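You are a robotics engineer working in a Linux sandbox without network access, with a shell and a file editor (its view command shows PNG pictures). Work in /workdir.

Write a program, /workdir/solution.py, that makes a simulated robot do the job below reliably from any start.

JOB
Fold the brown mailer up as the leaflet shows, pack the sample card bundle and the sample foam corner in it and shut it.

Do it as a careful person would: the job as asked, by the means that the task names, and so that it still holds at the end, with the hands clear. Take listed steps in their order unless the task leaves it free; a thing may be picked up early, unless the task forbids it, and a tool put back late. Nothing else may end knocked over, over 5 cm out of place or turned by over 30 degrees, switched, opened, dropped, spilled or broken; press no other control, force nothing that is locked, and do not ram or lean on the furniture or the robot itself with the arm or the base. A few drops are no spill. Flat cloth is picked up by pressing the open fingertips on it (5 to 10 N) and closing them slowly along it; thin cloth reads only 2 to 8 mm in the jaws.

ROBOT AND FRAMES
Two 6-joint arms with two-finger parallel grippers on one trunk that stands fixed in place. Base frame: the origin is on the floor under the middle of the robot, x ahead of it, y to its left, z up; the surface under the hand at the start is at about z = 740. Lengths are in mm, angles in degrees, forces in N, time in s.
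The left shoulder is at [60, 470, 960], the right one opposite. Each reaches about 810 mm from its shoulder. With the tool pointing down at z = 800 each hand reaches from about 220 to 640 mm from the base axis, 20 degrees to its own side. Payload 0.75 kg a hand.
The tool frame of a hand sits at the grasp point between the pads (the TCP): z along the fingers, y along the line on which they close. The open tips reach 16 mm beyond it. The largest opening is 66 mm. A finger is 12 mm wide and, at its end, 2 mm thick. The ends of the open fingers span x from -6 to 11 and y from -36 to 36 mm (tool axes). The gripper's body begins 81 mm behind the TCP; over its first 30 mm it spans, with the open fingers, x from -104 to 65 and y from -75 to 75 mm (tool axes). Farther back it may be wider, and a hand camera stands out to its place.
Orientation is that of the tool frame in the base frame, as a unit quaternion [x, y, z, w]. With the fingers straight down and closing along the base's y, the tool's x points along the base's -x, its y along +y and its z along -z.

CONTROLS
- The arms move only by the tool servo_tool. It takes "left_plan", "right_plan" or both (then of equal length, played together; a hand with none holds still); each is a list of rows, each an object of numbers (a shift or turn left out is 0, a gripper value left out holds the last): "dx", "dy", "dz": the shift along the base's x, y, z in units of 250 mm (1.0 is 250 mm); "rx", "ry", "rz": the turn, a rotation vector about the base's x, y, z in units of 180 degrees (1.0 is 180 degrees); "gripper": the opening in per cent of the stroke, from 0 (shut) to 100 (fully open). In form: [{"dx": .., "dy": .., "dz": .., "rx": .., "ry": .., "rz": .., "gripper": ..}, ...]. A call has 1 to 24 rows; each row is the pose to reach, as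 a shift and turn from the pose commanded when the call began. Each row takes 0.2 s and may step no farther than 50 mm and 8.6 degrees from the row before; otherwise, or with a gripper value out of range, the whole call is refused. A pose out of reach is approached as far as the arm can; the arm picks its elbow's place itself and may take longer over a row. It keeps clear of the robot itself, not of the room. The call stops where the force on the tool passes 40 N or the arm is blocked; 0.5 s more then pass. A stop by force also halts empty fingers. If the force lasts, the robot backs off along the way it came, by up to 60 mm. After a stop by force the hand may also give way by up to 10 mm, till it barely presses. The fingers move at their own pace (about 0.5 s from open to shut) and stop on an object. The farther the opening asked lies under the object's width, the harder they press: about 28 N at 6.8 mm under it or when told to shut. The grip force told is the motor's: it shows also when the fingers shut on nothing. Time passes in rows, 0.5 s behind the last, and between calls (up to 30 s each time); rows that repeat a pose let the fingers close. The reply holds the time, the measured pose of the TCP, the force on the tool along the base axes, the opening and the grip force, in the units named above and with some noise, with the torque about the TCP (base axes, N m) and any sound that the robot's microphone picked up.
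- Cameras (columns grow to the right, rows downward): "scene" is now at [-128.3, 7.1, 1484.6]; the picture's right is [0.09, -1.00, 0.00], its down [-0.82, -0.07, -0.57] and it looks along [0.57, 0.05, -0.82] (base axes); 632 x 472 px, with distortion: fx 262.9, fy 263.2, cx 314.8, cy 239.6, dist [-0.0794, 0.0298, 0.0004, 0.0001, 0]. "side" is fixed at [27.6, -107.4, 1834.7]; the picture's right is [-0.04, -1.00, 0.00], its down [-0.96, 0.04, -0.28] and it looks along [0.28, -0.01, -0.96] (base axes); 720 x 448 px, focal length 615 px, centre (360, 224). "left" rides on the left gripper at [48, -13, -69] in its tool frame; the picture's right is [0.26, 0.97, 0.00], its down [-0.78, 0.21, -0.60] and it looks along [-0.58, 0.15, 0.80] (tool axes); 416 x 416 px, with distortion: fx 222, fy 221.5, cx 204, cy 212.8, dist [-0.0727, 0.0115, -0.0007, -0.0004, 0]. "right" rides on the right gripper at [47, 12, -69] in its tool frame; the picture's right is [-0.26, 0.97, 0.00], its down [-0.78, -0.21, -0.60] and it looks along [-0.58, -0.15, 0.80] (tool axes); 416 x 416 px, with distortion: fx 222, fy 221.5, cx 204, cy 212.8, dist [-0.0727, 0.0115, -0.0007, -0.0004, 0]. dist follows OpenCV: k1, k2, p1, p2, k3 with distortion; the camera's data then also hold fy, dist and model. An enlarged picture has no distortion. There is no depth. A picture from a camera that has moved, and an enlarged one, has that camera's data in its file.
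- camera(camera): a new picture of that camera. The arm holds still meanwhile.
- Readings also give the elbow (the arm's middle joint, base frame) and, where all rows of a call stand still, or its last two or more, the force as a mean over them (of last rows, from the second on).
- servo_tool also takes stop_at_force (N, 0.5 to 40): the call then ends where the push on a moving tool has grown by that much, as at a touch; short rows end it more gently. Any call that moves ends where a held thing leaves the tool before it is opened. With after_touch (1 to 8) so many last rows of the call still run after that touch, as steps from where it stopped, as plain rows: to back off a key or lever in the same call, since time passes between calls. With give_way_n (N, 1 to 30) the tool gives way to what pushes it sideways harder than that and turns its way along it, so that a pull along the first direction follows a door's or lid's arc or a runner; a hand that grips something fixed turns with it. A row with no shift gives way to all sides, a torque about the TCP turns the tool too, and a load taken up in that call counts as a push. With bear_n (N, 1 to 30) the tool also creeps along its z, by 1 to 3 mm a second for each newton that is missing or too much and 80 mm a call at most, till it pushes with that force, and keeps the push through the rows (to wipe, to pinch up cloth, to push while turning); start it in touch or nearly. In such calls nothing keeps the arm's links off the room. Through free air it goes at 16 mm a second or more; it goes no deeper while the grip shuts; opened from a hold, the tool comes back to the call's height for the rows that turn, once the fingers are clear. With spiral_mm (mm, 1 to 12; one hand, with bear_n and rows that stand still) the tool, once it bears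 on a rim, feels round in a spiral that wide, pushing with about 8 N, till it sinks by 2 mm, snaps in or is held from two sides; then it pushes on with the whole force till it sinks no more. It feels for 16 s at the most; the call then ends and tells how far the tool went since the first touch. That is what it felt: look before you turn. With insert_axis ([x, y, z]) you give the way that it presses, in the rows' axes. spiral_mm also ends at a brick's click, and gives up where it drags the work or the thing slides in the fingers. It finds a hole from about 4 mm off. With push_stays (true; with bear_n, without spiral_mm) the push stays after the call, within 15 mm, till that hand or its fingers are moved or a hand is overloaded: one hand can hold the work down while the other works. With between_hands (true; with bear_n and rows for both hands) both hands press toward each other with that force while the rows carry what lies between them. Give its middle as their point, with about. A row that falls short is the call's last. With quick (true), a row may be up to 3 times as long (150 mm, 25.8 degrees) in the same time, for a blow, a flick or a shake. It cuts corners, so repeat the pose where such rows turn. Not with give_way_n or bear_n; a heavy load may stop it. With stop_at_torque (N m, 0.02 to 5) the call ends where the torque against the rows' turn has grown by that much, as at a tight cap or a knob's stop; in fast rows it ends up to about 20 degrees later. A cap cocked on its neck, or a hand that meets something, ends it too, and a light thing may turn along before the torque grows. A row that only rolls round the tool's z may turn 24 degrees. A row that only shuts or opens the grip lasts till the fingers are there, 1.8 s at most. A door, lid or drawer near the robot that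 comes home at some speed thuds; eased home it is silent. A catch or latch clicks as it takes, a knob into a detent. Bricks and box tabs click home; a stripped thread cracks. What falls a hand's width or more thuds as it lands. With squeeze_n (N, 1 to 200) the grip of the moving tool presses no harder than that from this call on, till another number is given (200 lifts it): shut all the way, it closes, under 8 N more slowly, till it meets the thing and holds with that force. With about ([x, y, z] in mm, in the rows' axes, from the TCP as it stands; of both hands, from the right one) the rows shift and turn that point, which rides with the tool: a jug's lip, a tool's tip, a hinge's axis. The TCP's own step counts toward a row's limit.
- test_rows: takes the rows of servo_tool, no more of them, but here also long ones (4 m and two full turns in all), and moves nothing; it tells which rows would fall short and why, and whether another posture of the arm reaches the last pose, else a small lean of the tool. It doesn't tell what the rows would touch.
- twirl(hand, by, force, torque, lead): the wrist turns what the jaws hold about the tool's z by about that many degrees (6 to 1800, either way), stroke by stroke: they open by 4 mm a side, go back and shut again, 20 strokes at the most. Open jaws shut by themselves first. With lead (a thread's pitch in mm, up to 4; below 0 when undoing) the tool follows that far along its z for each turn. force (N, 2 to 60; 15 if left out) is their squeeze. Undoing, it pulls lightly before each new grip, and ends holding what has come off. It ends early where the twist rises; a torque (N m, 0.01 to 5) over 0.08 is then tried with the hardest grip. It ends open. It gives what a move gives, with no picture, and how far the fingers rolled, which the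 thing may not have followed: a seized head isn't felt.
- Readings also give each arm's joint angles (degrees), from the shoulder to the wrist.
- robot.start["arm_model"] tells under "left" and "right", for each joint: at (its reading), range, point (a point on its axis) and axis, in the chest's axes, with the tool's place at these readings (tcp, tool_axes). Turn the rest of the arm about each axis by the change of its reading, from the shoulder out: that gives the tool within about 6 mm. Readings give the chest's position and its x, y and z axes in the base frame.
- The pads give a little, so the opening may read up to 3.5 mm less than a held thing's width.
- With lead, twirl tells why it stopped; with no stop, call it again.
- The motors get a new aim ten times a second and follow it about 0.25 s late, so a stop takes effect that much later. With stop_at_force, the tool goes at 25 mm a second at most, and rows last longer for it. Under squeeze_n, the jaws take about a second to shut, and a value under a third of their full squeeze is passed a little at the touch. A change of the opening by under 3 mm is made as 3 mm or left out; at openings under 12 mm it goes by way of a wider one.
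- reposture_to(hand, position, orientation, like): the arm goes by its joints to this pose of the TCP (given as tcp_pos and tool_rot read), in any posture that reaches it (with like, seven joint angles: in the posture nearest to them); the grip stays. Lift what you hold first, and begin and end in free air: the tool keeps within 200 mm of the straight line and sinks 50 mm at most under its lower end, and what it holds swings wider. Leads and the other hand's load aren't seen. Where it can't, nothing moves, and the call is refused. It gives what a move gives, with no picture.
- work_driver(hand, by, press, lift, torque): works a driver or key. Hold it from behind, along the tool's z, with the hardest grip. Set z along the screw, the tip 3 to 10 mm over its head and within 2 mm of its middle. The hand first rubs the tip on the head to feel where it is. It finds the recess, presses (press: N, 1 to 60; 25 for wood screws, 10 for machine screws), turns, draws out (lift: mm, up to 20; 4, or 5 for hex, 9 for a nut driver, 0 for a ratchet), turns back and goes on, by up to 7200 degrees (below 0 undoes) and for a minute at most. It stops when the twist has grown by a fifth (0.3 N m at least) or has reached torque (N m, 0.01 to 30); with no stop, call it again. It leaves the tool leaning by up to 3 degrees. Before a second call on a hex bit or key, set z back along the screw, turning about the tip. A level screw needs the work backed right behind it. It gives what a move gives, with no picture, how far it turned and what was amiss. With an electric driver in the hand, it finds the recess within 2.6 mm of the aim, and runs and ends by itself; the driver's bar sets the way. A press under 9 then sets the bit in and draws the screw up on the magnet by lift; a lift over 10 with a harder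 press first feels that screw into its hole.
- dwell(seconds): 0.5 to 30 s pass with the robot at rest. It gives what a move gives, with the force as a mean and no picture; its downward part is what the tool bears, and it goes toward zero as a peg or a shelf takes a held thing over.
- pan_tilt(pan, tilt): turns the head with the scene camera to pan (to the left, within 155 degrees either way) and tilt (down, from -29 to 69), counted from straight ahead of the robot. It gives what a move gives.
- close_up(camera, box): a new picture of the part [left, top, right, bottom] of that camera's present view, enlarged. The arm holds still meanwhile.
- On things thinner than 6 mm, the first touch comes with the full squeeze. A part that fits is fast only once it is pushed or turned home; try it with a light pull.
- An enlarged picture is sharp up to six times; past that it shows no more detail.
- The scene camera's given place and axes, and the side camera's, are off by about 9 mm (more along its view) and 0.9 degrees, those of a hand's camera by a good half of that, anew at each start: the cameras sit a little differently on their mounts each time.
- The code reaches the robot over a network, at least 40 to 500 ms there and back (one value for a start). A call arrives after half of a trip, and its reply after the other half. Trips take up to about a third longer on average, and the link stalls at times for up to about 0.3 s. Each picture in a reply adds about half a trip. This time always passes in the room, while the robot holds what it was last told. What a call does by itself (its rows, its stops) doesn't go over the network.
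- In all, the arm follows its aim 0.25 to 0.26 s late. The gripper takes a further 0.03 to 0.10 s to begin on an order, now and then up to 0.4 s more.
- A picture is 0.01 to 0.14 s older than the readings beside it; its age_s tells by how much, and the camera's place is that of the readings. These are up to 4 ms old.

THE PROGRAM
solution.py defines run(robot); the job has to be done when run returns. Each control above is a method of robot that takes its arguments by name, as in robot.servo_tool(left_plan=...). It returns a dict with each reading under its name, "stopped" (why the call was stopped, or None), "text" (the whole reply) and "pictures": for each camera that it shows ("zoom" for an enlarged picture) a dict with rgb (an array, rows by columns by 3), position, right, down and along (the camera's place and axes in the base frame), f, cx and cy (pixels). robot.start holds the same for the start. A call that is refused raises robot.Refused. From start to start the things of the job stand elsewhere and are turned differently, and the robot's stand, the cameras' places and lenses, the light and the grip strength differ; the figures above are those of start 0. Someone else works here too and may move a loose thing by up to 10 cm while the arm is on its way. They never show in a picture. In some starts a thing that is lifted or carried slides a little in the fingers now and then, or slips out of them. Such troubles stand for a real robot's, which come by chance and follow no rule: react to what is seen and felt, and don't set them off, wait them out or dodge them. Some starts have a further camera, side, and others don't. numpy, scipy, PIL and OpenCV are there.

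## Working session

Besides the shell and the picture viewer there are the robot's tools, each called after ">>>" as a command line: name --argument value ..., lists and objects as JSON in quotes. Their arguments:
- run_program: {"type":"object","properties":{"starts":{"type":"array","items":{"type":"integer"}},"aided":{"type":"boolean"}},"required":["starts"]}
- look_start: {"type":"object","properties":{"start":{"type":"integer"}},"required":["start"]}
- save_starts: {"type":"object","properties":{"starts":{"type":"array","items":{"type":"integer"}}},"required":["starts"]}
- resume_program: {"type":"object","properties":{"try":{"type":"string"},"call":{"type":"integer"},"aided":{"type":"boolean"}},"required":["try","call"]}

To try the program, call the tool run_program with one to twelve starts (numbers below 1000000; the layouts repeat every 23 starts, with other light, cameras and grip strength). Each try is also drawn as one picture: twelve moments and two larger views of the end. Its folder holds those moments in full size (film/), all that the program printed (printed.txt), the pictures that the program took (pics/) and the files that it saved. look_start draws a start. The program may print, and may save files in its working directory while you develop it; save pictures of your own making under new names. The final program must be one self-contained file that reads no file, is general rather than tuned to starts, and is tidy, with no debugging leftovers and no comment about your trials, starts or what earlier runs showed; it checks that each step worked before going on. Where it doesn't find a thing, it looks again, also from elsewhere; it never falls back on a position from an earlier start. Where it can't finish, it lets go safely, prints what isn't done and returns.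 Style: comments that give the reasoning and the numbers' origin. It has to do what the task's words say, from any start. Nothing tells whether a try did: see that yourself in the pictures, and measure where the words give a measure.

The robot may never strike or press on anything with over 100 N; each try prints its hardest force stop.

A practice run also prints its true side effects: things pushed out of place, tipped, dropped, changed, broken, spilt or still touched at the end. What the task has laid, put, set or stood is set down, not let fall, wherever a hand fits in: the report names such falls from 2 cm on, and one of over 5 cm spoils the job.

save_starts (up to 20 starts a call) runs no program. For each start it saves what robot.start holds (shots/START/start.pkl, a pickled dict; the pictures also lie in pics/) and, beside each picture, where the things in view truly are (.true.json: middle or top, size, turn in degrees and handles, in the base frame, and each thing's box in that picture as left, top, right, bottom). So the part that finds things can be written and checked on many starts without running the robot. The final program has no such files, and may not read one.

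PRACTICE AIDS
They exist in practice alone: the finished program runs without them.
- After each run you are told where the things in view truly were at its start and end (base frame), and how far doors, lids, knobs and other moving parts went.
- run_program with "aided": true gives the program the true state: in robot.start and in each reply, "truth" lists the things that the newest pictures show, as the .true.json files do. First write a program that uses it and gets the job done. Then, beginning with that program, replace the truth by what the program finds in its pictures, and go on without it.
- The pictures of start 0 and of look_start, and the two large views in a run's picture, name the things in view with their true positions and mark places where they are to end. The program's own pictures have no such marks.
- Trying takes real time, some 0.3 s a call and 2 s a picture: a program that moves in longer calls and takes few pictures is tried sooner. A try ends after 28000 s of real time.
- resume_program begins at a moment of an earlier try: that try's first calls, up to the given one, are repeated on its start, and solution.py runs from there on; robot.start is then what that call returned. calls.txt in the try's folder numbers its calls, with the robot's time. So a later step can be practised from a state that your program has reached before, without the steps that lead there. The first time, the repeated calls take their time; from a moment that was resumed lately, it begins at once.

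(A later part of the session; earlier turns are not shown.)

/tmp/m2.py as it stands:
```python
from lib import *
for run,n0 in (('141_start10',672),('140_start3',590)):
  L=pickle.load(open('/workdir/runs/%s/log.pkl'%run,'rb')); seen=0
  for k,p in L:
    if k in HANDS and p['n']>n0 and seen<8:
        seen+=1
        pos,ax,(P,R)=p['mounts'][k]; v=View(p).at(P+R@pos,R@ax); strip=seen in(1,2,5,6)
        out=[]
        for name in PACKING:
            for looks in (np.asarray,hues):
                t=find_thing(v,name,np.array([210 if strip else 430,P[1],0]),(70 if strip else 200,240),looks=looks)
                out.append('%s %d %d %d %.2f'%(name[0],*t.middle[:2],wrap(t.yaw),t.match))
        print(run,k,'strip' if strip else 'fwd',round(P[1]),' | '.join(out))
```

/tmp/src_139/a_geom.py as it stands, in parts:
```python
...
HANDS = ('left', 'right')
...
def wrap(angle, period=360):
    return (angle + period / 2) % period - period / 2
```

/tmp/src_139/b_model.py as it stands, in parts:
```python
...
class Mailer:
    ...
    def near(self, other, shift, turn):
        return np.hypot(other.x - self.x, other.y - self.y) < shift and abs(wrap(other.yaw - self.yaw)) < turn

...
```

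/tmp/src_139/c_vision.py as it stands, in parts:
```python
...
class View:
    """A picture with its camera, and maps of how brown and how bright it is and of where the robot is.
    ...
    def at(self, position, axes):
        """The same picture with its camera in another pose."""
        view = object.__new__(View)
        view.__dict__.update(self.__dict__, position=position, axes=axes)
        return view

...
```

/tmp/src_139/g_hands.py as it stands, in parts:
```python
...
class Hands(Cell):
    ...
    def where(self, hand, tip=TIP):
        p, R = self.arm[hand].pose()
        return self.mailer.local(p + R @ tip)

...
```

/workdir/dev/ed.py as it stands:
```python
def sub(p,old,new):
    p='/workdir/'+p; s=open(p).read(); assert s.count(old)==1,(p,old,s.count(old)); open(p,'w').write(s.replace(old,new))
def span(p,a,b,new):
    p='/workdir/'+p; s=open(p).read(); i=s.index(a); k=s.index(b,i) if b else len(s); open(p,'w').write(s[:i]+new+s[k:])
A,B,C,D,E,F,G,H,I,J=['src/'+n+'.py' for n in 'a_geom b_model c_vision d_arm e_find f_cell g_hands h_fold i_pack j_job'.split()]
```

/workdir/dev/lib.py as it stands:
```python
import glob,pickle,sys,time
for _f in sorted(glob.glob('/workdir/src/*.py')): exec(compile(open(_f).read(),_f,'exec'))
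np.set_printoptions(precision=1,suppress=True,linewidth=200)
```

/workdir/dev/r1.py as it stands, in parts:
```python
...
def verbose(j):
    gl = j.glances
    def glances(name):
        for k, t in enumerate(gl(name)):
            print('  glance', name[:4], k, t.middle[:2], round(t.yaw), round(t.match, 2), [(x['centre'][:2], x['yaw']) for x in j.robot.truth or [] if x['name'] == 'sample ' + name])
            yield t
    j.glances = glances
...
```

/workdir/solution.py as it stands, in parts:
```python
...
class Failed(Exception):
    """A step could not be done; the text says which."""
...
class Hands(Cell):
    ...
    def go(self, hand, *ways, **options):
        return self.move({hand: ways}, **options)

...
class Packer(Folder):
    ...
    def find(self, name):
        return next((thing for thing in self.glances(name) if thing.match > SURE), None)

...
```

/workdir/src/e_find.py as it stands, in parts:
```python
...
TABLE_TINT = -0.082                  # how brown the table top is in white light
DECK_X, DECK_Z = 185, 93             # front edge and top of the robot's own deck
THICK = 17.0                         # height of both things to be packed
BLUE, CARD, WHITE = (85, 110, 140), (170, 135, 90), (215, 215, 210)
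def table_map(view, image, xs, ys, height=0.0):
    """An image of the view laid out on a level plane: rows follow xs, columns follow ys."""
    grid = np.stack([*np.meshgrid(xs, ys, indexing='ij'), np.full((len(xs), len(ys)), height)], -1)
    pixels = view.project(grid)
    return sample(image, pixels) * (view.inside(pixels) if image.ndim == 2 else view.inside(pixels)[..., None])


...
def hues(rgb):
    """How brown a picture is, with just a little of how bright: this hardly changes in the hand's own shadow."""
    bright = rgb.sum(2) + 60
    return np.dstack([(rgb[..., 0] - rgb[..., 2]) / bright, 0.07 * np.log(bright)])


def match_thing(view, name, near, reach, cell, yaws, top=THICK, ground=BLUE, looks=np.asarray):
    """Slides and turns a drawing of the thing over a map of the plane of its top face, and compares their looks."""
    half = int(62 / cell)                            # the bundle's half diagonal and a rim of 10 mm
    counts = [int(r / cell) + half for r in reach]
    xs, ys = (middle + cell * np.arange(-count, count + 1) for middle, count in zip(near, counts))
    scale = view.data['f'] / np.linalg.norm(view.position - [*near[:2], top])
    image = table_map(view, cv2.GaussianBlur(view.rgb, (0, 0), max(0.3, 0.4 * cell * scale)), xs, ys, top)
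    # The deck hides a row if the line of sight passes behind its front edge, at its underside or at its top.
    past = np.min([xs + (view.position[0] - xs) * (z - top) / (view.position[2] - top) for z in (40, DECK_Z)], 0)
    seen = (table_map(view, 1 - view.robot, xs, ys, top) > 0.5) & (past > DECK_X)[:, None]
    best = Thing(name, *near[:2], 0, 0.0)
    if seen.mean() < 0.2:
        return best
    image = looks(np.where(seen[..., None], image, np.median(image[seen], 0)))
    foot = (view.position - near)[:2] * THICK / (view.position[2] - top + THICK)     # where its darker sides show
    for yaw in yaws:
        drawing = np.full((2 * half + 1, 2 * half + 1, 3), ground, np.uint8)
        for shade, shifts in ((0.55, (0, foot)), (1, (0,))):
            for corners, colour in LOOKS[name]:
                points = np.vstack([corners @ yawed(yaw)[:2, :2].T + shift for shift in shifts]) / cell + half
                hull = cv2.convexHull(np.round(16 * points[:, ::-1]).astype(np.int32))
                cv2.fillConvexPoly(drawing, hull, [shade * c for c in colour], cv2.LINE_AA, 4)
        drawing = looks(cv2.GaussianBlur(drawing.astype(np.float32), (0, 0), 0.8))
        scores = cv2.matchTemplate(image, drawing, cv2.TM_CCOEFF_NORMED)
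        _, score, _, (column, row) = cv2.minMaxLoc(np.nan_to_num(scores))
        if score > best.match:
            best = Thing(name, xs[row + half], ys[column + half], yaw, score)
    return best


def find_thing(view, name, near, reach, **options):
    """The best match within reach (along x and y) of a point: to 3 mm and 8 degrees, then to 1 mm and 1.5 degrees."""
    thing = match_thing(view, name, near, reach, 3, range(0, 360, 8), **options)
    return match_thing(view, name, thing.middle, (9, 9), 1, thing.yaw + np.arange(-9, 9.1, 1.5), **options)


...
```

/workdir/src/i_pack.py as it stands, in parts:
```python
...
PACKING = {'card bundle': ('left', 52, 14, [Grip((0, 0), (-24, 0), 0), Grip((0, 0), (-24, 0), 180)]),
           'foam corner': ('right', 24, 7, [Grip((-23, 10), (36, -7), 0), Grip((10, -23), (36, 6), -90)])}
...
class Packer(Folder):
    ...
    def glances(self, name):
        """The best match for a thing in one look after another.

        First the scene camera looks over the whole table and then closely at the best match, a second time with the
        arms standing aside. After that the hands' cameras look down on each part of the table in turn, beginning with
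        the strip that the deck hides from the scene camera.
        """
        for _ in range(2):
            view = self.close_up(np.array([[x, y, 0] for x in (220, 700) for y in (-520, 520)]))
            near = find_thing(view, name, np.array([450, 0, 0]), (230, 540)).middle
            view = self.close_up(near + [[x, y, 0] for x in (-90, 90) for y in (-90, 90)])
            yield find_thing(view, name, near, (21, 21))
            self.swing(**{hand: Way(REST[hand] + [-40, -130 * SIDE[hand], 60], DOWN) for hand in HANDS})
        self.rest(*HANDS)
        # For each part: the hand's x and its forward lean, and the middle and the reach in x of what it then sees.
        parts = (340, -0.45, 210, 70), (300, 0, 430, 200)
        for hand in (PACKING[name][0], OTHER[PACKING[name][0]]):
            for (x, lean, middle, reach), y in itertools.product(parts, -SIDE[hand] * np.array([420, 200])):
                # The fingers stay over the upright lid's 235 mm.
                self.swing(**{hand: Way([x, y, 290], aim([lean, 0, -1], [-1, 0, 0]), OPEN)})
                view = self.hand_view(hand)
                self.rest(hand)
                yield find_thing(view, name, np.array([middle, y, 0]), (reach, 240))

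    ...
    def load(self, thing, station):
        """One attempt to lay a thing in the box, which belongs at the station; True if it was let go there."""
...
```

View /workdir/v/ends_139.png

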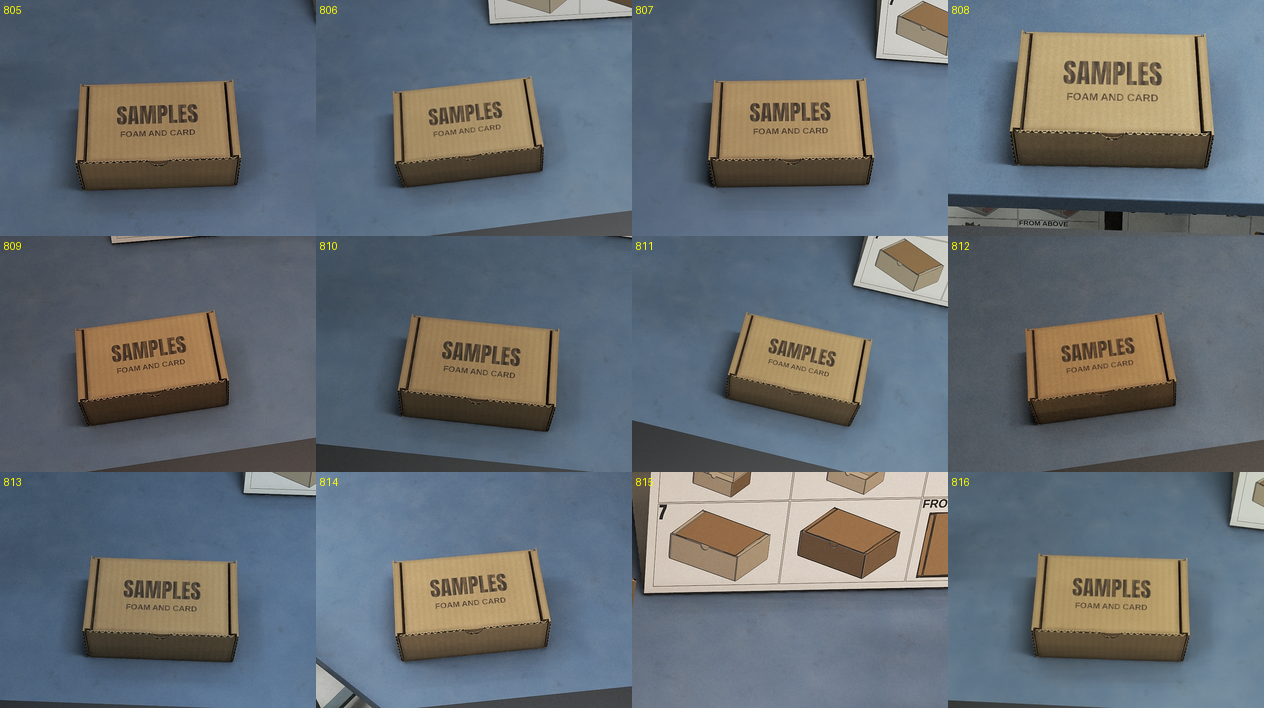

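```bash
cd /workdir; cat > /tmp/m3.py <<'EOF'
from lib import *
L=pickle.load(open('/workdir/runs/141_start10/log.pkl','rb')); seen=0; ims=[]
for k,p in L:
    if k in HANDS and p['n']>672 and seen<8:
        seen+=1
        if seen in (1,2,5,6): ims.append(p['rgb'])
cv2.imwrite('/workdir/v/strip.png', cv2.resize(np.hstack(ims),None,fx=1,fy=1)[...,::-1])
EOF
cd dev; PYTHONPATH=.:$PYTHONPATH python3 /tmp/m3.py
```

```text
(no output)
```

View /workdir/v/strip.png

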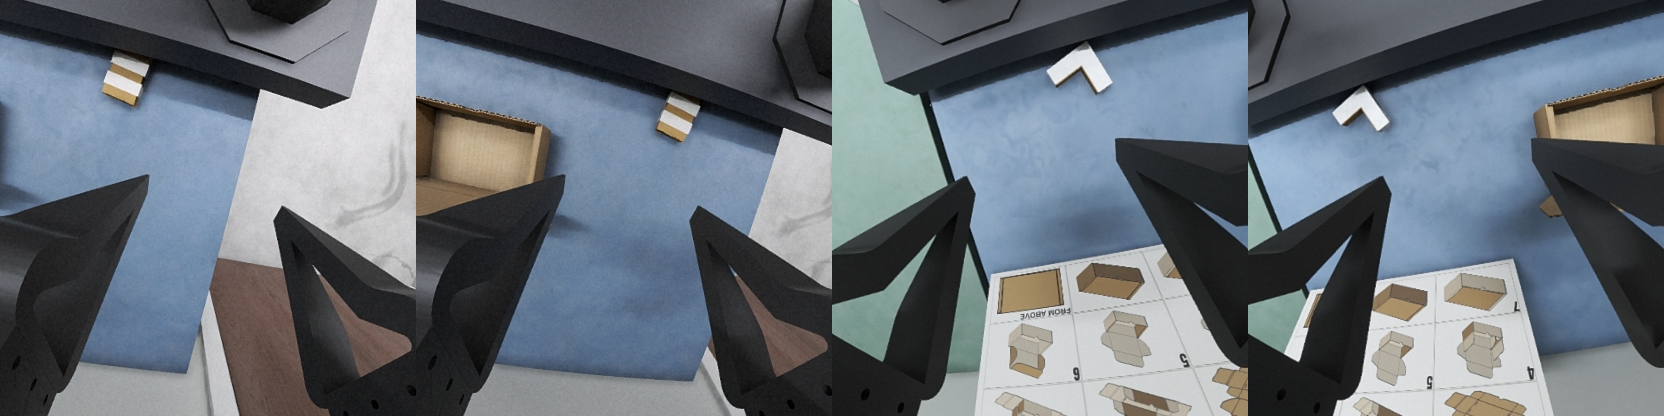

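```bash
cd /workdir; sed -n 1,110p src/c_vision.py; grep -n "def hand_view" -A28 src/*.py | cut -c1-150; cat > /tmp/m4.py <<'EOF'
from lib import *
L=pickle.load(open('/workdir/runs/141_start10/log.pkl','rb')); seen=0; ims=[]
for k,p in L:
    if k in HANDS and p['n']>672 and seen<8:
        seen+=1
        if seen in (1,2,5,6):
            pos,ax,(P,R)=p['mounts'][k]; v=View(p).at(P+R@pos,R@ax)
            c=(196,297) if seen<3 else (217,-352)
            xs=np.arange(c[0]-90,c[0]+90,0.5); ys=np.arange(c[1]-90,c[1]+90,0.5)
            im=table_map(v,v.rgb,xs,ys,THICK); rb=table_map(v,v.robot,xs,ys,THICK)
            past = np.min([xs + (v.position[0] - xs) * (z - THICK) / (v.position[2] - THICK) for z in (40, DECK_Z)], 0)
            im2=im.copy(); im2[(rb>0.5)|(past<=DECK_X)[:,None]]=(255,0,255)
            ims.append(np.vstack([im,im2])); print(v.position)
cv2.imwrite('/workdir/v/strip.png', np.hstack(ims)[...,::-1].clip(0,255).astype(np.uint8))
EOF
cd dev; PYTHONPATH=.:$PYTHONPATH python3 /tmp/m4.py
```

```text
# ---------------------------------------------------------------- pictures
class View:
    """A picture with its camera, and maps of how brown and how bright it is and of where the robot is.

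    Brown is red less blue over the brightness, which a shadow hardly changes: it is 0.14 on the board, 0 on grey and
    white, and -0.08 on the blue table top. The thresholds on it lie between these.
    """

    def __init__(self, picture, gains=(1, 1, 1)):
        self.data = picture
        self.position = picture['position'] - TABLE
        self.axes = Rotation.from_matrix(np.c_[picture['right'], picture['down'], picture['along']]).as_matrix()
        self.rgb = cv2.GaussianBlur(picture['rgb'] * np.float32(gains), (0, 0), 0.7)
        self.size = np.array(self.rgb.shape[1::-1])
        self.bright = self.rgb.sum(2)
        self.brown = (self.rgb[..., 0] - self.rgb[..., 2]) / (self.bright + 60)
        # The robot is black or dark grey, while board and table keep their tint in a shadow.
        dark = (self.bright < 130) | ((self.bright < 260) & (np.ptp(self.rgb, axis=2) < 0.04 * self.bright + 3))
        dark &= (self.brown > -0.045) & (self.brown < 0.07)
        kernel = np.ones((5, 5), np.uint8)
        wide = cv2.morphologyEx(dark.astype(np.uint8), cv2.MORPH_OPEN, kernel)      # thin dark lines are edges
        self.robot = cv2.dilate(wide, kernel).astype(np.float32)

    def at(self, position, axes):
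        """The same picture with its camera in another pose."""
        view = object.__new__(View)
        view.__dict__.update(self.__dict__, position=position, axes=axes)
        return view

    def moved(self, change):
        """The same picture with its camera shifted by change[:3] and turned by change[3:]."""
        return self.at(self.position + change[:3], spin(change[3:]) @ self.axes)

    def project(self, points):
        """Pixels of points in the room, by OpenCV's lens model."""
        d = (np.asarray(points, float) - self.position) @ self.axes
        depth = np.maximum(d[..., 2], 0.4 * np.linalg.norm(d, axis=-1))     # keeps what is behind out of the picture
        x, y = d[..., 0] / depth, d[..., 1] / depth
        if 'dist' in self.data:
            k1, k2, p1, p2, k3 = self.data['dist']
            r2 = x * x + y * y
            gain = 1 + r2 * (k1 + r2 * (k2 + r2 * k3))
            x, y = (x * gain + 2 * p1 * x * y + p2 * (r2 + 2 * x * x),
                    y * gain + 2 * p2 * x * y + p1 * (r2 + 2 * y * y))
        f = self.data['f']
        return np.stack([self.data['cx'] + f * x, self.data['cy'] + self.data.get('fy', f) * y], -1)

    def scale(self, mailer):
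        """Pixels per mm at the mailer."""
        return self.data['f'] / np.linalg.norm(self.position - mailer.world([0, 0, 0]))

    def evidence(self):
        """+1 where the picture is brown, -1 where it is not, and 0 on the robot."""
        return np.clip((self.brown - 0.06) / 0.05, -1, 1) * (1 - self.robot)

    def covered(self, outlines):
        """The pixels that some polygons in the room cover."""
        mask = np.zeros(self.brown.shape, np.uint8)
        for points in outlines:
            cv2.fillPoly(mask, [np.int32(self.project(points).round())], 1)
        return mask

    def inside(self, pixels):
        return ((pixels > 2) & (pixels < self.size - 3)).all(-1)


def sample(image, pixels):
    """An image's values at a grid of pixels, which need not be whole ones."""
    pixels = pixels.astype(np.float32)
    return cv2.remap(image, pixels[..., 0], pixels[..., 1], cv2.INTER_LINEAR, borderMode=cv2.BORDER_REPLICATE)


def make_edges(spacing=4.0):
    """Points along all panel edges: panel number, place in the flat blank, outward direction, is it a cut edge."""
    rows = []
    for number, panel in enumerate(PANELS.values()):
        corners = panel['outline']
        sense = np.sign(cv2.contourArea(corners.astype(np.float32), True))
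        for i, (a, b) in enumerate(zip(corners, np.roll(corners, -1, 0))):
            along, count = unit(b - a), max(1, int(np.linalg.norm(b - a) / spacing))
            outward = sense * along[1], -sense * along[0], 0
            for part in (np.arange(count) + 0.5) / count:
                rows.append([number, *(a + part * (b - a)), BOARD / 2, *outward, i in panel['cut']])
    rows = np.array(rows, float)
    return rows[:, 0].astype(int), rows[:, 1:4], rows[:, 4:7], rows[:, 7] > 0


EDGE_PANEL, EDGE_PLACE, EDGE_OUTWARD, EDGE_CUT = make_edges()


def edge_points(mailer, eye):
    """The edge points in the room, their outward directions, and their panels' normals toward the eye.

    They lie on the face that is turned to the eye, but on an upright wall on its outside, which makes the outline.
    """
    placed = list(mailer.placed().values())
    R = np.array([p[0] for p in placed])[EDGE_PANEL]
    points = np.einsum('nij,nj->ni', R, EDGE_PLACE) + np.array([p[1] for p in placed])[EDGE_PANEL]
    normal = R[:, :, 2] * np.sign(((eye - points) * R[:, :, 2]).sum(1))[:, None]
    face = np.where(np.abs(R[:, 2:, 2]) < 0.4, -R[:, :, 2], normal)
    return points + face * BOARD / 2, np.einsum('nij,nj->ni', R, EDGE_OUTWARD), normal


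def first_hit(mailer, eye, points):
    """For the rays from the eye through the points: the first panel met (or -1), and how far beyond the point."""
    rays = points - eye
    nearest, panel_hit = np.full(len(points), np.inf), np.full(len(points), -1)
    for number, (name, (R, t)) in enumerate(mailer.placed().items()):
        origin, d = (eye - t) @ R, rays @ R
        reach = (BOARD / 2 - origin[2]) / np.where(np.abs(d[:, 2]) < 1e-9, 1e-9, d[:, 2])
src/f_cell.py:27:    def hand_view(self, hand):
src/f_cell.py-28-        """A picture of a hand's camera, with the camera where the calibration puts it."""
src/f_cell.py-29-        (p, R), mount = self.arm[hand].pose(), self.arm[hand].mount
src/f_cell.py-30-        return self.picture(hand).at(p + R @ mount.position, R @ mount.axes)
src/f_cell.py-31-
src/f_cell.py-32-    def close_up(self, points):
src/f_cell.py-33-        """An enlarged scene picture that holds the given points; it is sharp up to six times."""
src/f_cell.py-34-        pixels = self.overview.moved(self.scene_error).project(points)
src/f_cell.py-35-        size = self.overview.size
src/f_cell.py-36-        half = np.minimum(size / 2, size * max(((np.ptp(pixels, axis=0) / 2 + 8) / size).max(), 1 / 12))
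src/f_cell.py-37-        middle = np.clip((pixels.min(0) + pixels.max(0)) / 2, half, size - half)
src/f_cell.py-38-        reply = self.robot.close_up(camera='scene', box=[int(v) for v in (*(middle - half), *(middle + half))])
src/f_cell.py-39-        return View(reply['pictures']['zoom'], self.gains).moved(self.scene_error)
src/f_cell.py-40-
src/f_cell.py-41-    def find_blank(self):
src/f_cell.py-42-        """Searches the table before the robot for the flat blank; returns it and its picture if its outline fits."""
src/f_cell.py-43-        guess = search_mailer(self.scene(), Mailer(350, 0, 0), range(0, 360, 4), 260)
src/f_cell.py-44-        view = self.close_up(np.vstack(guess.outlines()))
src/f_cell.py-45-        blank = fit_mailer(view, guess)
src/f_cell.py-46-        _, _, count, share = fit_scene_camera(view, blank)
src/f_cell.py-47-        return (blank, view) if count > 120 and share > 0.6 else (None, None)
src/f_cell.py-48-
src/f_cell.py-49-    @staticmethod
src/f_cell.py-50-    def survey_poses(hand, blank):
src/f_cell.py-51-        """Hand poses from which the hand's camera looks at the blank."""
src/f_cell.py-52-        s = -SIDE[hand]
src/f_cell.py-53-        place, along = np.array([48, -13 * s, -69]), unit([-0.58, 0.15 * s, 0.8])     # the camera in the tool frame
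src/f_cell.py-54-        for forward, inward, yaw, distance in SURVEY:
src/f_cell.py-55-            R = aim([forward, -s * inward, -1], yawed(s * yaw) @ [-1, 0, 0])
[317.2 399.1 381.5]
[317.3 178.6 381. ]
[ 329.  -411.6  375.5]
[ 328.9 -192.   374.2]
```

View /workdir/v/strip.png

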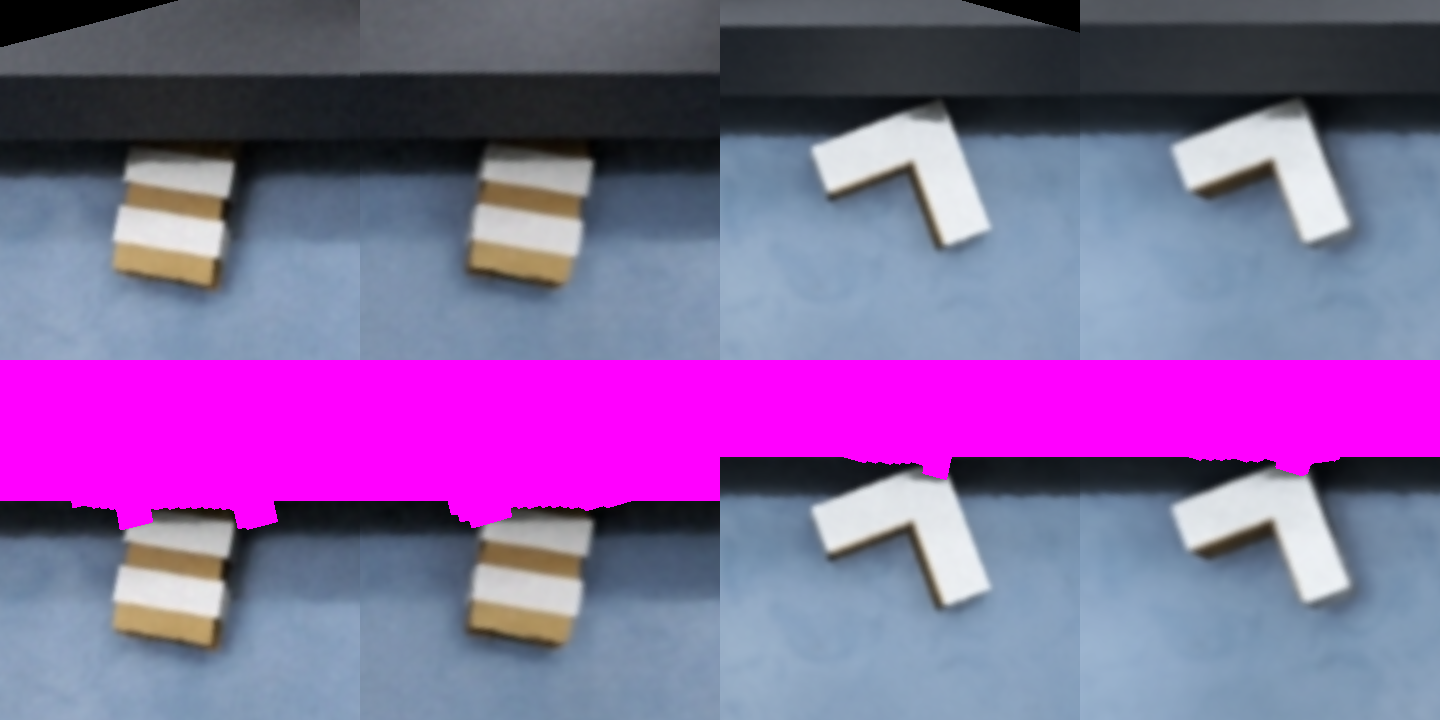

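```bash
cd /workdir/dev; cat > /tmp/e1.py <<'EOF'
from ed import *
sub(E,"""    seen = (table_map(view, 1 - view.robot, xs, ys, top) > 0.5) & (past > DECK_X)[:, None]
""","""    shaded = (xs < DECK_X + 20)[:, None] & (image.sum(2) < 220)      # its shadow is almost black
    seen = (table_map(view, 1 - view.robot, xs, ys, top) > 0.5) & (past > DECK_X)[:, None] & ~shaded
""")
EOF
PYTHONPATH=.:$PYTHONPATH python3 /tmp/e1.py; OMP_NUM_THREADS=1 PYTHONPATH=.:$PYTHONPATH python3 /tmp/m2.py
```

```text
141_start10 left strip 420 c 200 294 -99 0.58 | c 207 293 78 0.61 | f 190 593 145 0.37 | f 221 308 55 0.61
141_start10 left strip 199 c 200 294 -100 0.63 | c 207 292 81 0.62 | f 215 -49 136 0.32 | f 220 309 31 0.60
141_start10 left fwd 421 c 637 535 -131 0.33 | c 257 300 -75 0.46 | f 637 545 67 0.49 | f 250 290 -74 0.57
141_start10 left fwd 200 c 326 8 -151 0.38 | c 231 291 -97 0.68 | f 547 383 -45 0.57 | f 479 289 3 0.57
141_start10 right strip -419 c 216 -352 13 0.36 | c 207 -349 151 0.54 | f 221 -351 -69 0.76 | f 222 -351 -70 0.88
141_start10 right strip -200 c 208 -349 -69 0.40 | c 207 -352 153 0.56 | f 220 -352 -69 0.76 | f 221 -354 -69 0.87
141_start10 right fwd -420 c 625 -584 -126 0.42 | c 573 -365 153 0.76 | f 506 -315 152 0.53 | f 587 -372 -67 0.62
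141_start10 right fwd -201 c 329 17 -151 0.41 | c 580 -246 150 0.65 | f 516 -312 136 0.58 | f 223 -354 -69 0.85
140_start3 left strip 419 c 213 444 9 0.40 | c 216 395 1 0.60 | f 210 545 -94 0.37 | f 201 389 153 0.49
140_start3 left strip 199 c 210 296 17 0.42 | c 217 248 0 0.60 | f 211 395 -91 0.47 | f 208 238 176 0.54
140_start3 left fwd 422 c 223 443 -23 0.41 | c 223 387 -164 0.62 | f 319 213 13 0.47 | f 232 395 -49 0.55
140_start3 left fwd 199 c 328 8 -151 0.38 | c 223 223 -147 0.55 | f 231 448 -44 0.50 | f 227 240 -49 0.57
140_start3 right strip -419 c 196 -516 -164 0.32 | c 213 -465 -178 0.51 | f 192 -514 40 0.38 | f 186 -522 132 0.47
140_start3 right strip -199 c 215 -370 175 0.48 | c 217 8 0 0.50 | f 205 -369 92 0.50 | f 210 -1 179 0.47
140_start3 right fwd -420 c 492 -442 -102 0.39 | c 397 -434 171 0.39 | f 629 -382 -118 0.52 | f 504 -445 -96 0.51
140_start3 right fwd -201 c 332 15 -86 0.41 | c 223 -245 -15 0.44 | f 634 -244 131 0.58 | f 311 -333 -43 0.49
```

```bash
cd /workdir/dev; sed -n 1,32p ../src/f_cell.py; cat > /tmp/m2.py <<'EOF'
from lib import *
def plain(rgb):
    bright=rgb.sum(2)
    return np.where(((rgb[...,0]-rgb[...,2]<0.5*TABLE_TINT*(bright+60))|(bright<220))[...,None],np.float32(BLUE),rgb)
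for run,n0 in (('141_start10',672),('140_start3',590)):
  L=pickle.load(open('/workdir/runs/%s/log.pkl'%run,'rb')); seen=0
  for k,p in L:
    if k in HANDS and p['n']>n0 and seen<8:
        seen+=1
        pos,ax,(P,R)=p['mounts'][k]; v=View(p).at(P+R@pos,R@ax); strip=seen in(1,2,5,6)
        if not strip: continue
        out=[]
        for name in PACKING:
            for looks in (np.asarray,plain):
                t=find_thing(v,name,np.array([210 if strip else 430,P[1],0]),(70 if strip else 200,240),looks=looks)
                out.append('%s %d %d %d %.2f'%(name[0],*t.middle[:2],wrap(t.yaw),t.match))
        print(run,k,'strip' if strip else 'fwd',round(P[1]),' | '.join(out))
EOF
OMP_NUM_THREADS=1 PYTHONPATH=.:$PYTHONPATH python3 /tmp/m2.py; grep -h "hand search" ../runs/138_*/printed.txt
```

```text
# ---------------------------------------------------------------- the work cell
DOWN = aim([0, 0, -1], [-1, 0, 0])
# Before its own shoulder an arm is out of the scene camera's view of the mailer.
REST = {'left': np.array([300.0, 400, 210]), 'right': np.array([300.0, -400, 210])}
# Hand poses for calibrating: lean of the fingers forward and inward, turn about the vertical, distance of the camera.
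# They move every joint widely; none leans straight away from the shoulder, where the wrist would be singular.
SURVEY = ((0.0, 0.0, -20, 290), (0.5, -0.2, -50, 230), (0.3, -0.3, -100, 250), (0.0, 0.0, -90, 210),
          (-0.25, 0.3, -70, 280), (-0.3, 0.6, 10, 270), (-0.4, 0.6, 60, 230), (0.1, 0.2, 100, 260),
          (0.0, 0.2, 40, 220), (0.2, 0.1, -10, 240))


class Cell(Arms):
    """The arms together with the cameras and what is known of the mailer and the room."""

    def __init__(self, robot):
        super().__init__(robot)
        self.overview = View(robot.start['pictures']['scene'])
        self.scene_error, self.gains = np.zeros(6), (1, 1, 1)
        self.mailer = self.room = None

    def picture(self, camera, gains=(1, 1, 1)):
        return View(self.robot.camera(camera=camera)['pictures'][camera], gains)

    def scene(self):
        return self.picture('scene', self.gains).moved(self.scene_error)

    def hand_view(self, hand):
        """A picture of a hand's camera, with the camera where the calibration puts it."""
        (p, R), mount = self.arm[hand].pose(), self.arm[hand].mount
        return self.picture(hand).at(p + R @ mount.position, R @ mount.axes)

    def close_up(self, points):
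141_start10 left strip 420 c 200 294 -99 0.58 | c 201 294 -99 0.77 | f 190 593 145 0.37 | f 202 284 169 0.62
141_start10 left strip 199 c 200 294 -100 0.63 | c 212 291 80 0.77 | f 215 -49 136 0.32 | f 201 285 169 0.60
141_start10 right strip -419 c 216 -352 13 0.36 | c 215 -352 11 0.50 | f 221 -351 -69 0.76 | f 221 -352 -69 0.94
141_start10 right strip -200 c 208 -349 -69 0.40 | c 215 -353 11 0.50 | f 220 -352 -69 0.76 | f 221 -352 -70 0.93
140_start3 left strip 419 c 213 444 9 0.40 | c 220 401 0 0.42 | f 210 545 -94 0.37 | f 212 418 -92 0.50
140_start3 left strip 199 c 210 296 17 0.42 | c 220 253 0 0.44 | f 211 395 -91 0.47 | f 212 268 -92 0.51
140_start3 right strip -419 c 196 -516 -164 0.32 | c 204 -511 -173 0.37 | f 192 -514 40 0.38 | f 205 -507 95 0.44
140_start3 right strip -199 c 215 -370 175 0.48 | c 216 -367 171 0.36 | f 205 -369 92 0.50 | f 209 -368 3 0.44
```

```bash
cd /workdir/dev; cat > /tmp/e1.py <<'EOF'
from ed import *
sub(E,"""    shaded = (xs < DECK_X + 20)[:, None] & (image.sum(2) < 220)      # its shadow is almost black
""","")
sub(E," & (past > DECK_X)[:, None] & ~shaded"," & (past > DECK_X)[:, None]")
sub(E,'''def match_thing(''','''def unshaded(rgb):
    """A picture with the table in one plain blue, also where it lies black in the shadow of the deck."""
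    brown = hues(rgb)[..., 0]
    table = (brown < np.percentile(brown, 25) - TABLE_TINT / 2) | (rgb.sum(2) < 220)
    return np.where(table[..., None], np.float32(BLUE), rgb)


def match_thing(''')
sub(I,"""        # For each part: the hand's x and its forward lean, and the middle and the reach in x of what it then sees.
        parts = (340, -0.45, 210, 70), (300, 0, 430, 200)
""","""        # For each part: the hand's x and its forward lean, the middle and the reach in x of what it then sees, and how.
        parts = (340, -0.45, 210, 70, unshaded), (300, 0, 430, 200, np.asarray)
""")
sub(I,"for (x, lean, middle, reach), y in","for (x, lean, middle, reach, looks), y in")
sub(I,"np.array([middle, y, 0]), (reach, 240))","np.array([middle, y, 0]), (reach, 240), looks=looks)")
EOF
PYTHONPATH=.:$PYTHONPATH python3 /tmp/e1.py; sed -i 's/(np.asarray,plain)/(unshaded,)/' /tmp/m2.py; OMP_NUM_THREADS=1 PYTHONPATH=.:$PYTHONPATH python3 /tmp/m2.py; cat ../src/j_job.py | sed -n 1,120p
```

```text
141_start10 left strip 420 c 201 294 -99 0.77 | f 202 284 169 0.62
141_start10 left strip 199 c 212 291 80 0.77 | f 201 284 171 0.60
141_start10 right strip -419 c 216 -351 11 0.49 | f 221 -352 -69 0.94
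141_start10 right strip -200 c 215 -352 10 0.51 | f 221 -352 -70 0.94
140_start3 left strip 419 c 220 401 0 0.43 | f 212 418 -91 0.51
140_start3 left strip 199 c 220 253 0 0.44 | f 212 268 -91 0.51
140_start3 right strip -419 c 207 -509 0 0.00 | f 210 -542 0 0.00
140_start3 right strip -199 c 211 -357 167 0.00 | f 198 -360 105 0.02
# ---------------------------------------------------------------- the job
def swept(stations):
    """Points of the flat blank's outline as it is slid through some places."""
    corners = np.vstack([panel['outline'] for panel in PANELS.values()]) @ np.eye(2, 3)
    return np.vstack([a.toward(b, part).world(corners)
                      for a, b in zip(stations, stations[1:]) for part in np.linspace(0.15, 1, 7)])


class Job(Packer):
    """The steps of the job, each with its check and its repeats."""

    def __init__(self, robot):
        super().__init__(robot)
        self.for_back = self.for_front = self.for_ears = self.for_box = None      # where the mailer is worked on

    def work_place(self, x, y, yaw, footholds):
        """The place nearest to x, y at which the fingertips find the table under the given spots of the mailer."""
        def cost(place):
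            short = 6 - depth_in(self.room.table, place.world([(*spot, 0) for spot in footholds])).min()
            return 20 * max(short, 0) + 2 * abs(place.x - x) + abs(place.y - y)

        return min((Mailer(x + dx, y + dy, yaw) for dx in range(0, 31, 10) for dy in range(-100, 1, 10)), key=cost)

    def route(self, goal):
        """Places to slide the blank through so that its lid passes the leaflet."""
        start = self.mailer
        routes = [[goal]] + [[Mailer(start.x, y, yaw), goal]
                             for y in (goal.y, goal.y + 45) for yaw in (start.yaw, goal.yaw)]
        return max(routes, key=lambda route: min(self.room.off_leaflet(swept([start] + route)), 10) - 2 * len(route))

    def clear(self):
        """Takes both hands off the mailer and to rest."""
        for hand in HANDS:
            if self.arm[hand].push.any():
                self.let_go(hand)
        self.rest(*HANDS)

    def attempt(self, act, place=None):
        """Does a step with the mailer in its place, anew if it was moved meanwhile, and takes the hands away.

        One stop may be the joints' friction; at the second the step is broken off. Returns whether it was carried out.
        """
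        for _ in range(4):
            trouble, done, self.patience = None, False, 1
            try:
                if place:
                    self.place(place)
                done = act() is not False
            except (Moved, Blocked) as reason:
                trouble = reason
            self.patience = np.inf
            if trouble:
                self.say('TROUBLE', trouble)
                self.retreat()
            self.clear()
            if not isinstance(trouble, Moved):
                return done
            self.look()
        raise trouble

    def crease(self, name, least, expected, place, act, tries=4):
        """Works a crease, with the mailer in its place, until it is seen to stay folded by at least so much."""
        while self.mailer.folds[name] < least:
            if tries == 0:
                raise Failed(f'the {name} panel does not stay folded')
            tries -= 1
            self.look(expected if self.attempt(act, place) else {}, [name])

    def loosen(self, name, least, most, hand, place, crease, outward, camera, span):
        """Lifts a flat panel toward most degrees, again and again, until it stays far enough up for a finger."""
        misses = 0

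        def act():
            nonlocal misses
            # The outer finger has only 2 mm to spare beside the panel, so each miss moves the aim farther out.
            spot = np.array(crease) + 1.5 * (misses % 4) * np.array(outward)
            tilt = min(54, most - max(self.mailer.folds[name], 0))      # keeps the hand's body 20 mm up
            misses += not self.first_lift(hand, self.grip_at(spot, outward, camera), span, tilt)

        self.crease(name, least, {name: least + 5}, place, act, 9)

    def make_space(self):
        """Chooses the work places and takes the two things out of the mailer's way to them.

        At these places both arms reach the parts in hand with the gripper clear of the robot's deck. For the back wall
        the mailer is turned so that the left arm gets behind the lid; later its front wall faces the robot.
        """
        self.for_back = self.work_place(338, 112, -65, [(60, -120), (-150, 178)])
        self.for_front = self.work_place(395, 10, -90, [(-232, -26), (232, -26), (-125, -95), (125, -95)])
        self.for_box = self.work_place(345, self.for_front.y, -90, [(-235, 0), (235, 0)])
        self.for_ears = Mailer(self.for_box.x - 7, self.for_box.y, -94)
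        lying = swept([self.mailer] + self.route(self.for_back))
        later = swept([self.for_back, self.for_front, self.for_box])
        for name in PACKING:
            self.put_aside(name, np.vstack([lying, later[later[:, 0] < 540]]))      # by then the lid is raised
        self.look()
        for place in self.route(self.for_back)[:-1]:
            self.place(place, 25)

    def raise_back_wall(self):
        def act():
            self.hold('right', (75, -41), aim([-0.75, 0, -1], [0, -1, 0]))
            if self.mailer.folds['back'] < 16:
                self.hook_lid()
            self.fold_back()

        # The front wall's first lift needs the room that the lid will take.
        self.loosen('front', 22, 68, 'left', self.for_back, (60, -HALF_Y), (0, -1), [-1, 0, 0], 63)
        self.loosen('left wing', 10, 45, 'left', self.for_back, (-82, 178), (-1, 0), [0, 1, 0], 56)
        # The lid's weight keeps the wall leaning until the side walls catch its ears.
        self.crease('back', 44, {'back': 58}, self.for_back, act)

    def raise_front_wall(self):
        def act():
            self.hold('right', (76, 20), aim([-0.75, 0.05, -1], [1, 0, 0]), 19)
            if self.mailer.folds['front'] > 42 or self.raise_front('left'):
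                self.overfold_front('left')

        # The first lifts of the inner walls need the room that the ears will take.
        for hand, s in SIDE.items():
```

```bash
cd /workdir; cat >> dev/r1.py <<'EOF'
def t6(robot, ck, last='packed'):
    def setup(j):
        verbose(j); find = j.find
        def f(name):
            t = find(name)
            if t is None: raise Failed('dev: not found ' + name)
            return t
        j.find = f
    go(robot, ck, 'packed', last, cheat=False, setup=setup)
EOF
printf "import sys; sys.path.insert(0,'/workdir/dev')\nfrom r1 import *\ndef run(robot): t6(robot,'141_start10:shoved','shut')\n" > solution.py
```

```text
(no output)
```

>>> resume_program --try "141_start10" --call 666 --aided true

```text
start 10: the program ran to its end; ended at 1671 s after 287 calls; force stops 0; side effects: none; picture: runs/142_start10/film.png
truly, at the start (base frame, mm): brown mailer middle [312.0, -55.0, 741.0], turned -58.0 degrees; sample card bundle middle [401.0, 231.0, 748.0], turned -147.0 degrees; brown mailer inside top [316.0, -53.0, 743.0], turned -58.0 degrees; sample foam corner middle [317.0, -408.0, 748.0], turned -80.0 degrees; brown mailer left back ear middle [326.0, 88.0, 741.0], turned to 0.0 degrees (shut 90.0, open 0.0); brown mailer back wall middle [388.0, -9.0, 741.0], turned to -0.0 degrees (shut 90.0, open 0.0); brown mailer left lid wing middle [406.0, 126.0, 741.0], turned to 0.0 degrees (shut 90.0, open 0.0); brown mailer left outer wall middle [247.0, 51.0, 741.0], turned to -0.0 degrees (shut 90.0, open 0.0); brown mailer left wall top middle [229.0, 81.0, 741.0], turned to 0.0 degrees (shut 90.0, open 0.0); brown mailer lid middle [461.0, 36.0, 741.0], turned to -0.0 degrees (shut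 90.0, open 0.0); brown mailer left inner wall middle [211.0, 110.0, 741.0], turned to 0.0 degrees (shut 90.0, open 0.0); brown mailer right front ear middle [299.0, -198.0, 741.0], turned to -0.0 degrees (shut 90.0, open 0.0); brown mailer right outer wall middle [378.0, -161.0, 741.0], turned to -0.0 degrees (shut 90.0, open 0.0); brown mailer right wall top middle [396.0, -191.0, 741.0], turned to 0.0 degrees (shut 90.0, open 0.0); brown mailer left front ear middle [178.0, -3.0, 741.0], turned to -0.0 degrees (shut 90.0, open 0.0); brown mailer front wall middle [238.0, -101.0, 741.0], turned to 0.0 degrees (shut 90.0, open 0.0)
truly, at the end (base frame, mm): brown mailer middle [329.0, 8.0, 741.0], turned -90.0 degrees; sample card bundle middle [331.0, 45.0, 751.0], turned -92.0 degrees; brown mailer inside top [333.0, 8.0, 743.0], turned -90.0 degrees; sample foam corner middle [322.0, -16.0, 751.0], turned -91.0 degrees; mailer leaflet middle [605.0, -372.0, 873.0], turned -91.0 degrees; brown mailer left wall top middle [329.0, 98.0, 804.0], turned to 93.9 degrees (shut 90.0, open 0.0); brown mailer right wall top middle [329.0, -82.0, 804.0], turned to 94.0 degrees (shut 90.0, open 0.0); brown mailer left outer wall middle [329.0, 102.0, 773.0], turned to 89.6 degrees (shut 90.0, open 0.0); brown mailer left inner wall middle [329.0, 95.0, 773.0], turned to 85.4 degrees (shut 90.0, open 0.0); brown mailer left back ear middle [360.0, 98.0, 771.0], turned to 89.5 degrees (shut 90.0, open 0.0); brown mailer right outer wall middle [329.0, -85.0, 773.0], turned to 89.6 degrees (shut 90.0, open 0.0); brown mailer left lid wing middle [330.0, 85.0, 780.0], turned to 103.2 degrees (shut 90.0, open 0.0); brown mailer right inner wall middle [329.0, -78.0, 773.0],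 turned to 85.3 degrees (shut 90.0, open 0.0); brown mailer right back ear middle [360.0, -82.0, 771.0], turned to 89.5 degrees (shut 90.0, open 0.0); brown mailer right lid wing middle [330.0, -72.0, 779.0], turned to 94.4 degrees (shut 90.0, open 0.0); brown mailer lid middle [329.0, 8.0, 802.0], turned to 91.2 degrees (shut 90.0, open 0.0)
truly, parts that move: brown mailer left back ear turns from 90 (shut) to 0 (open) degrees: 0 at the start, 0 to 89.9 on the way, 89.5 at the end; brown mailer back wall turns from 90 (shut) to 0 (open) degrees: -0 at the start, -0 to 91.2 on the way, 91.2 at the end; brown mailer left lid wing turns from 90 (shut) to 0 (open) degrees: 0 at the start, -2.4 to 172 on the way, 103.2 at the end; brown mailer left outer wall turns from 90 (shut) to 0 (open) degrees: -0 at the start, -0 to 90.4 on the way, 89.6 at the end; brown mailer left wall top turns from 90 (shut) to 0 (open) degrees: 0 at the start, 0 to 95 on the way, 93.9 at the end; brown mailer lid turns from 90 (shut) to 0 (open) degrees: -0 at the start, -2.7 to 91.3 on the way, 91.2 at the end; brown mailer left inner wall turns from 90 (shut) to 0 (open) degrees: 0 at the start, 0 to 85.6 on the way, 85.4 at the end; brown mailer right front ear turns from 90 (shut) to 0 (open) degrees: -0 at the start, -0 to -0 on the way, -0 at the end
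DONE
```

```bash
cd /workdir; cp /tmp/solution_139.py solution.py; grep -E "glance|slide|park|load|pick|gripped|down|inspected|TROUBLE|stop" runs/142_start10/notes.txt | cut -c1-170 | head -70
```

```text
  glance card 0 [240. 529.] 272 0.26 [([197.0, 297.0], -100.0)]
  glance card 1 [240. 528.] 276 0.27 [([197.0, 297.0], -100.0)]
  glance card 2 [213. 293.] 80 0.78 [([197.0, 297.0], -100.0)]
    load card bundle -13.56
    park card bundle -4.08 [330. 360.   0.] 0.6
    pick card bundle [18. -1.  0.] 1.0 0.62
    gripped 49.5 [-282.4 -110.7    3.8]
    down 49.5 [-352.3  -12.3    5.4]
  glance card 0 [311. 332.] 328 0.93 [([309.0, 334.0], -31.0)]
    load card bundle 10.58
    pick card bundle [1. 0. 0.] 0.0 0.92
    gripped 49.2 [-324.6  -32.1    3. ]
    down 49.2 [-206.5   -1.2    3.7]
    pick card bundle [-1.  2.  0.] 0.29 0.91
    gripped 49.2 [-204.8   -0.6    3.6]
    down 49.5 [-25.7  -0.7   5.8]
    inspected [-25.   -0.9   0. ] 0.3 0.7
    inspected [-36.    0.1   0. ] -1.2 0.7
  glance foam 0 [ 518. -314.] 136 0.58 [([218.0, -353.0], -70.0)]
  glance foam 1 [ 518. -314.] 136 0.57 [([218.0, -353.0], -70.0)]
  glance foam 2 [ 221. -352.] 291 0.95 [([218.0, -353.0], -70.0)]
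    load foam corner -41.37
    park foam corner -4.27 [ 370. -400.    0.] 0.6
    pick foam corner [ 1. -2.  0.] 0.0 0.79
    gripped 21.6 [ 333.8 -121.2    3.1]
    down 16.6 [405.5  49.9   3.5]
  glance foam 0 [ 370. -399.] 210 0.81 [([367.0, -398.0], -151.0)]
    load foam corner 18.08
    pick foam corner [-1. -1.  0.] -1.5 0.79
    gripped 21.9 [407.5  47.2   2.1]
    down 16.6 [205.2   0.2   4. ]
    pick foam corner [-2. -1.  0.] -1.18 0.8
    gripped 22.1 [207.   -1.8   2.7]
    down 15.6 [15.   2.1  5.6]
    inspected [ 36.  -10.1   0. ] -1.2 0.71
    inspected [21.  -8.1  0. ] 0.3 0.68
  wing gripped l[-74,-23,63] w0 F[3,0,24] r[108,57,119] w2 F[3,-2,1] | li=85 lt=95 ri=86 [341,12,-90,0] 
  wing gripped l[-108,59,119] w2 F[-2,-3,1] r[76,-20,62] w0 F[-3,2,24] | ri=85 rt=95 [343,14,-89,0] 
```

View /workdir/runs/142_start10/film.png

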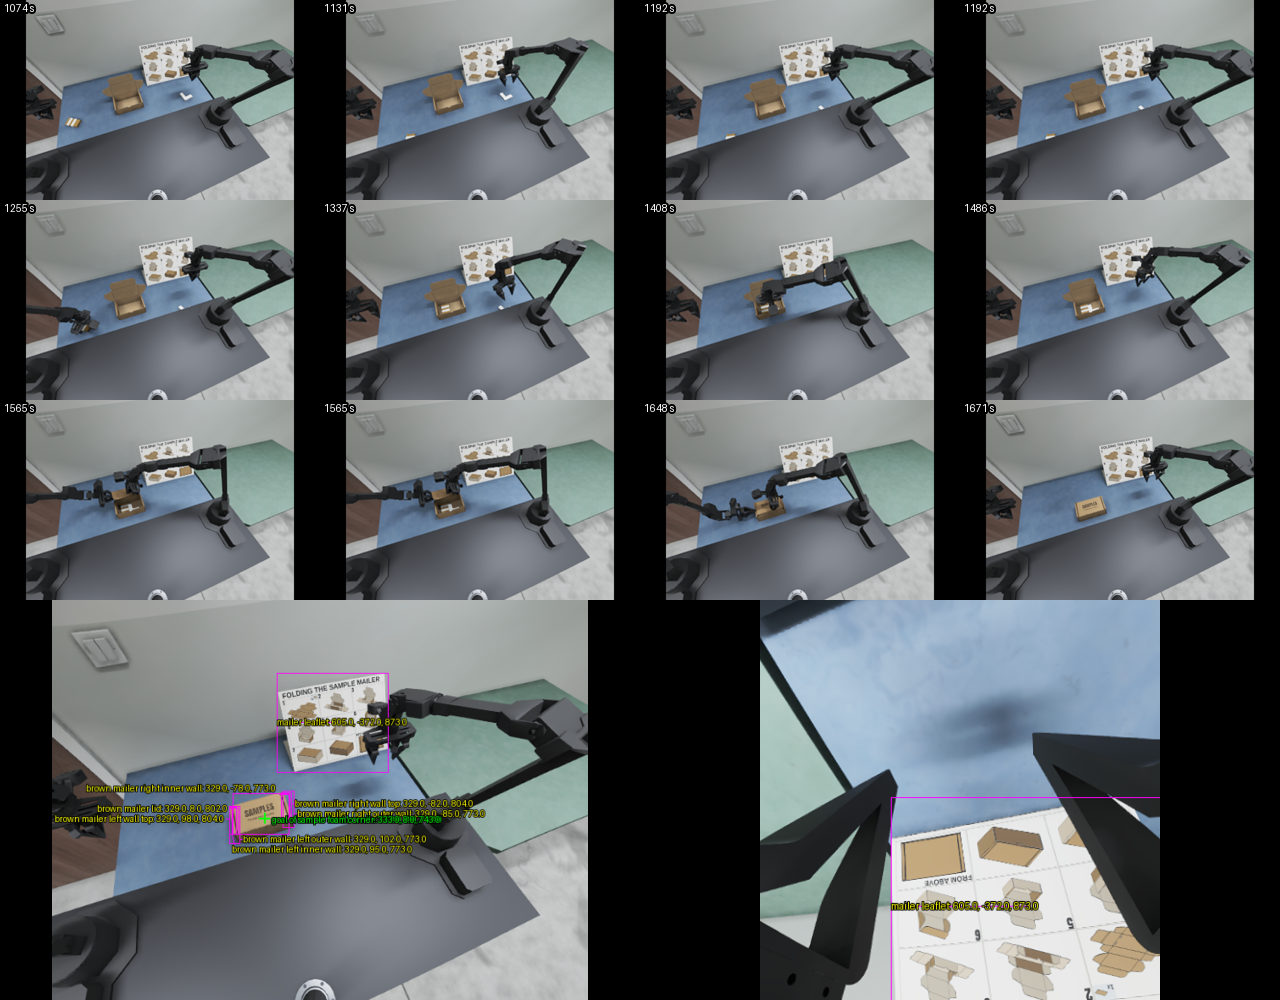

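```bash
cd /workdir/dev; cat > /tmp/m5.py <<'EOF'
from lib import *
L=pickle.load(open('/workdir/runs/142_start10/log.pkl','rb')); ims=[]
def both(rgb): return hues(unshaded(rgb))
for k,p in L:
    if k in HANDS:
        pos,ax,(P,R)=p['mounts'][k]; v=View(p).at(P+R@pos,R@ax)
        if P[2]<130 and P[0]<280 and p['n']>0:
            name='card bundle' if k=='left' else 'foam corner'; near=np.array([213,293,0] if k=='left' else [221,-352,0])
            if np.linalg.norm((P-near)[:2])>80: continue
            out=[]
            for looks in (np.asarray,hues,unshaded,both):
                t=find_thing(v,name,near,(30,30),looks=looks); out.append('%d %d %d %.2f'%(*t.middle[:2],wrap(t.yaw),t.match))
            print(k,p['n'],P.round(),v.position.round(),' | '.join(out))
            xs=np.arange(near[0]-100,near[0]+108,0.5); ys=np.arange(near[1]-100,near[1]+108,0.5)
            ims.append(np.vstack([p['rgb'],table_map(v,v.rgb,xs,ys,THICK)]))
cv2.imwrite('/workdir/v/strip.png', np.hstack(ims)[...,::-1].clip(0,255).astype(np.uint8))
EOF
OMP_NUM_THREADS=1 PYTHONPATH=.:$PYTHONPATH python3 /tmp/m5.py
```

```text
left 690 [222. 291.  78.] [209. 272. 172.] 201 297 -101 0.61 | 231 292 -99 0.62 | 213 294 80 0.80 | 231 291 -100 0.70
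right 757 [ 229. -349.   78.] [ 226. -341.  164.] 221 -353 -70 0.73 | 222 -354 -69 0.79 | 221 -353 -70 0.94 | 222 -354 -69 0.94
```

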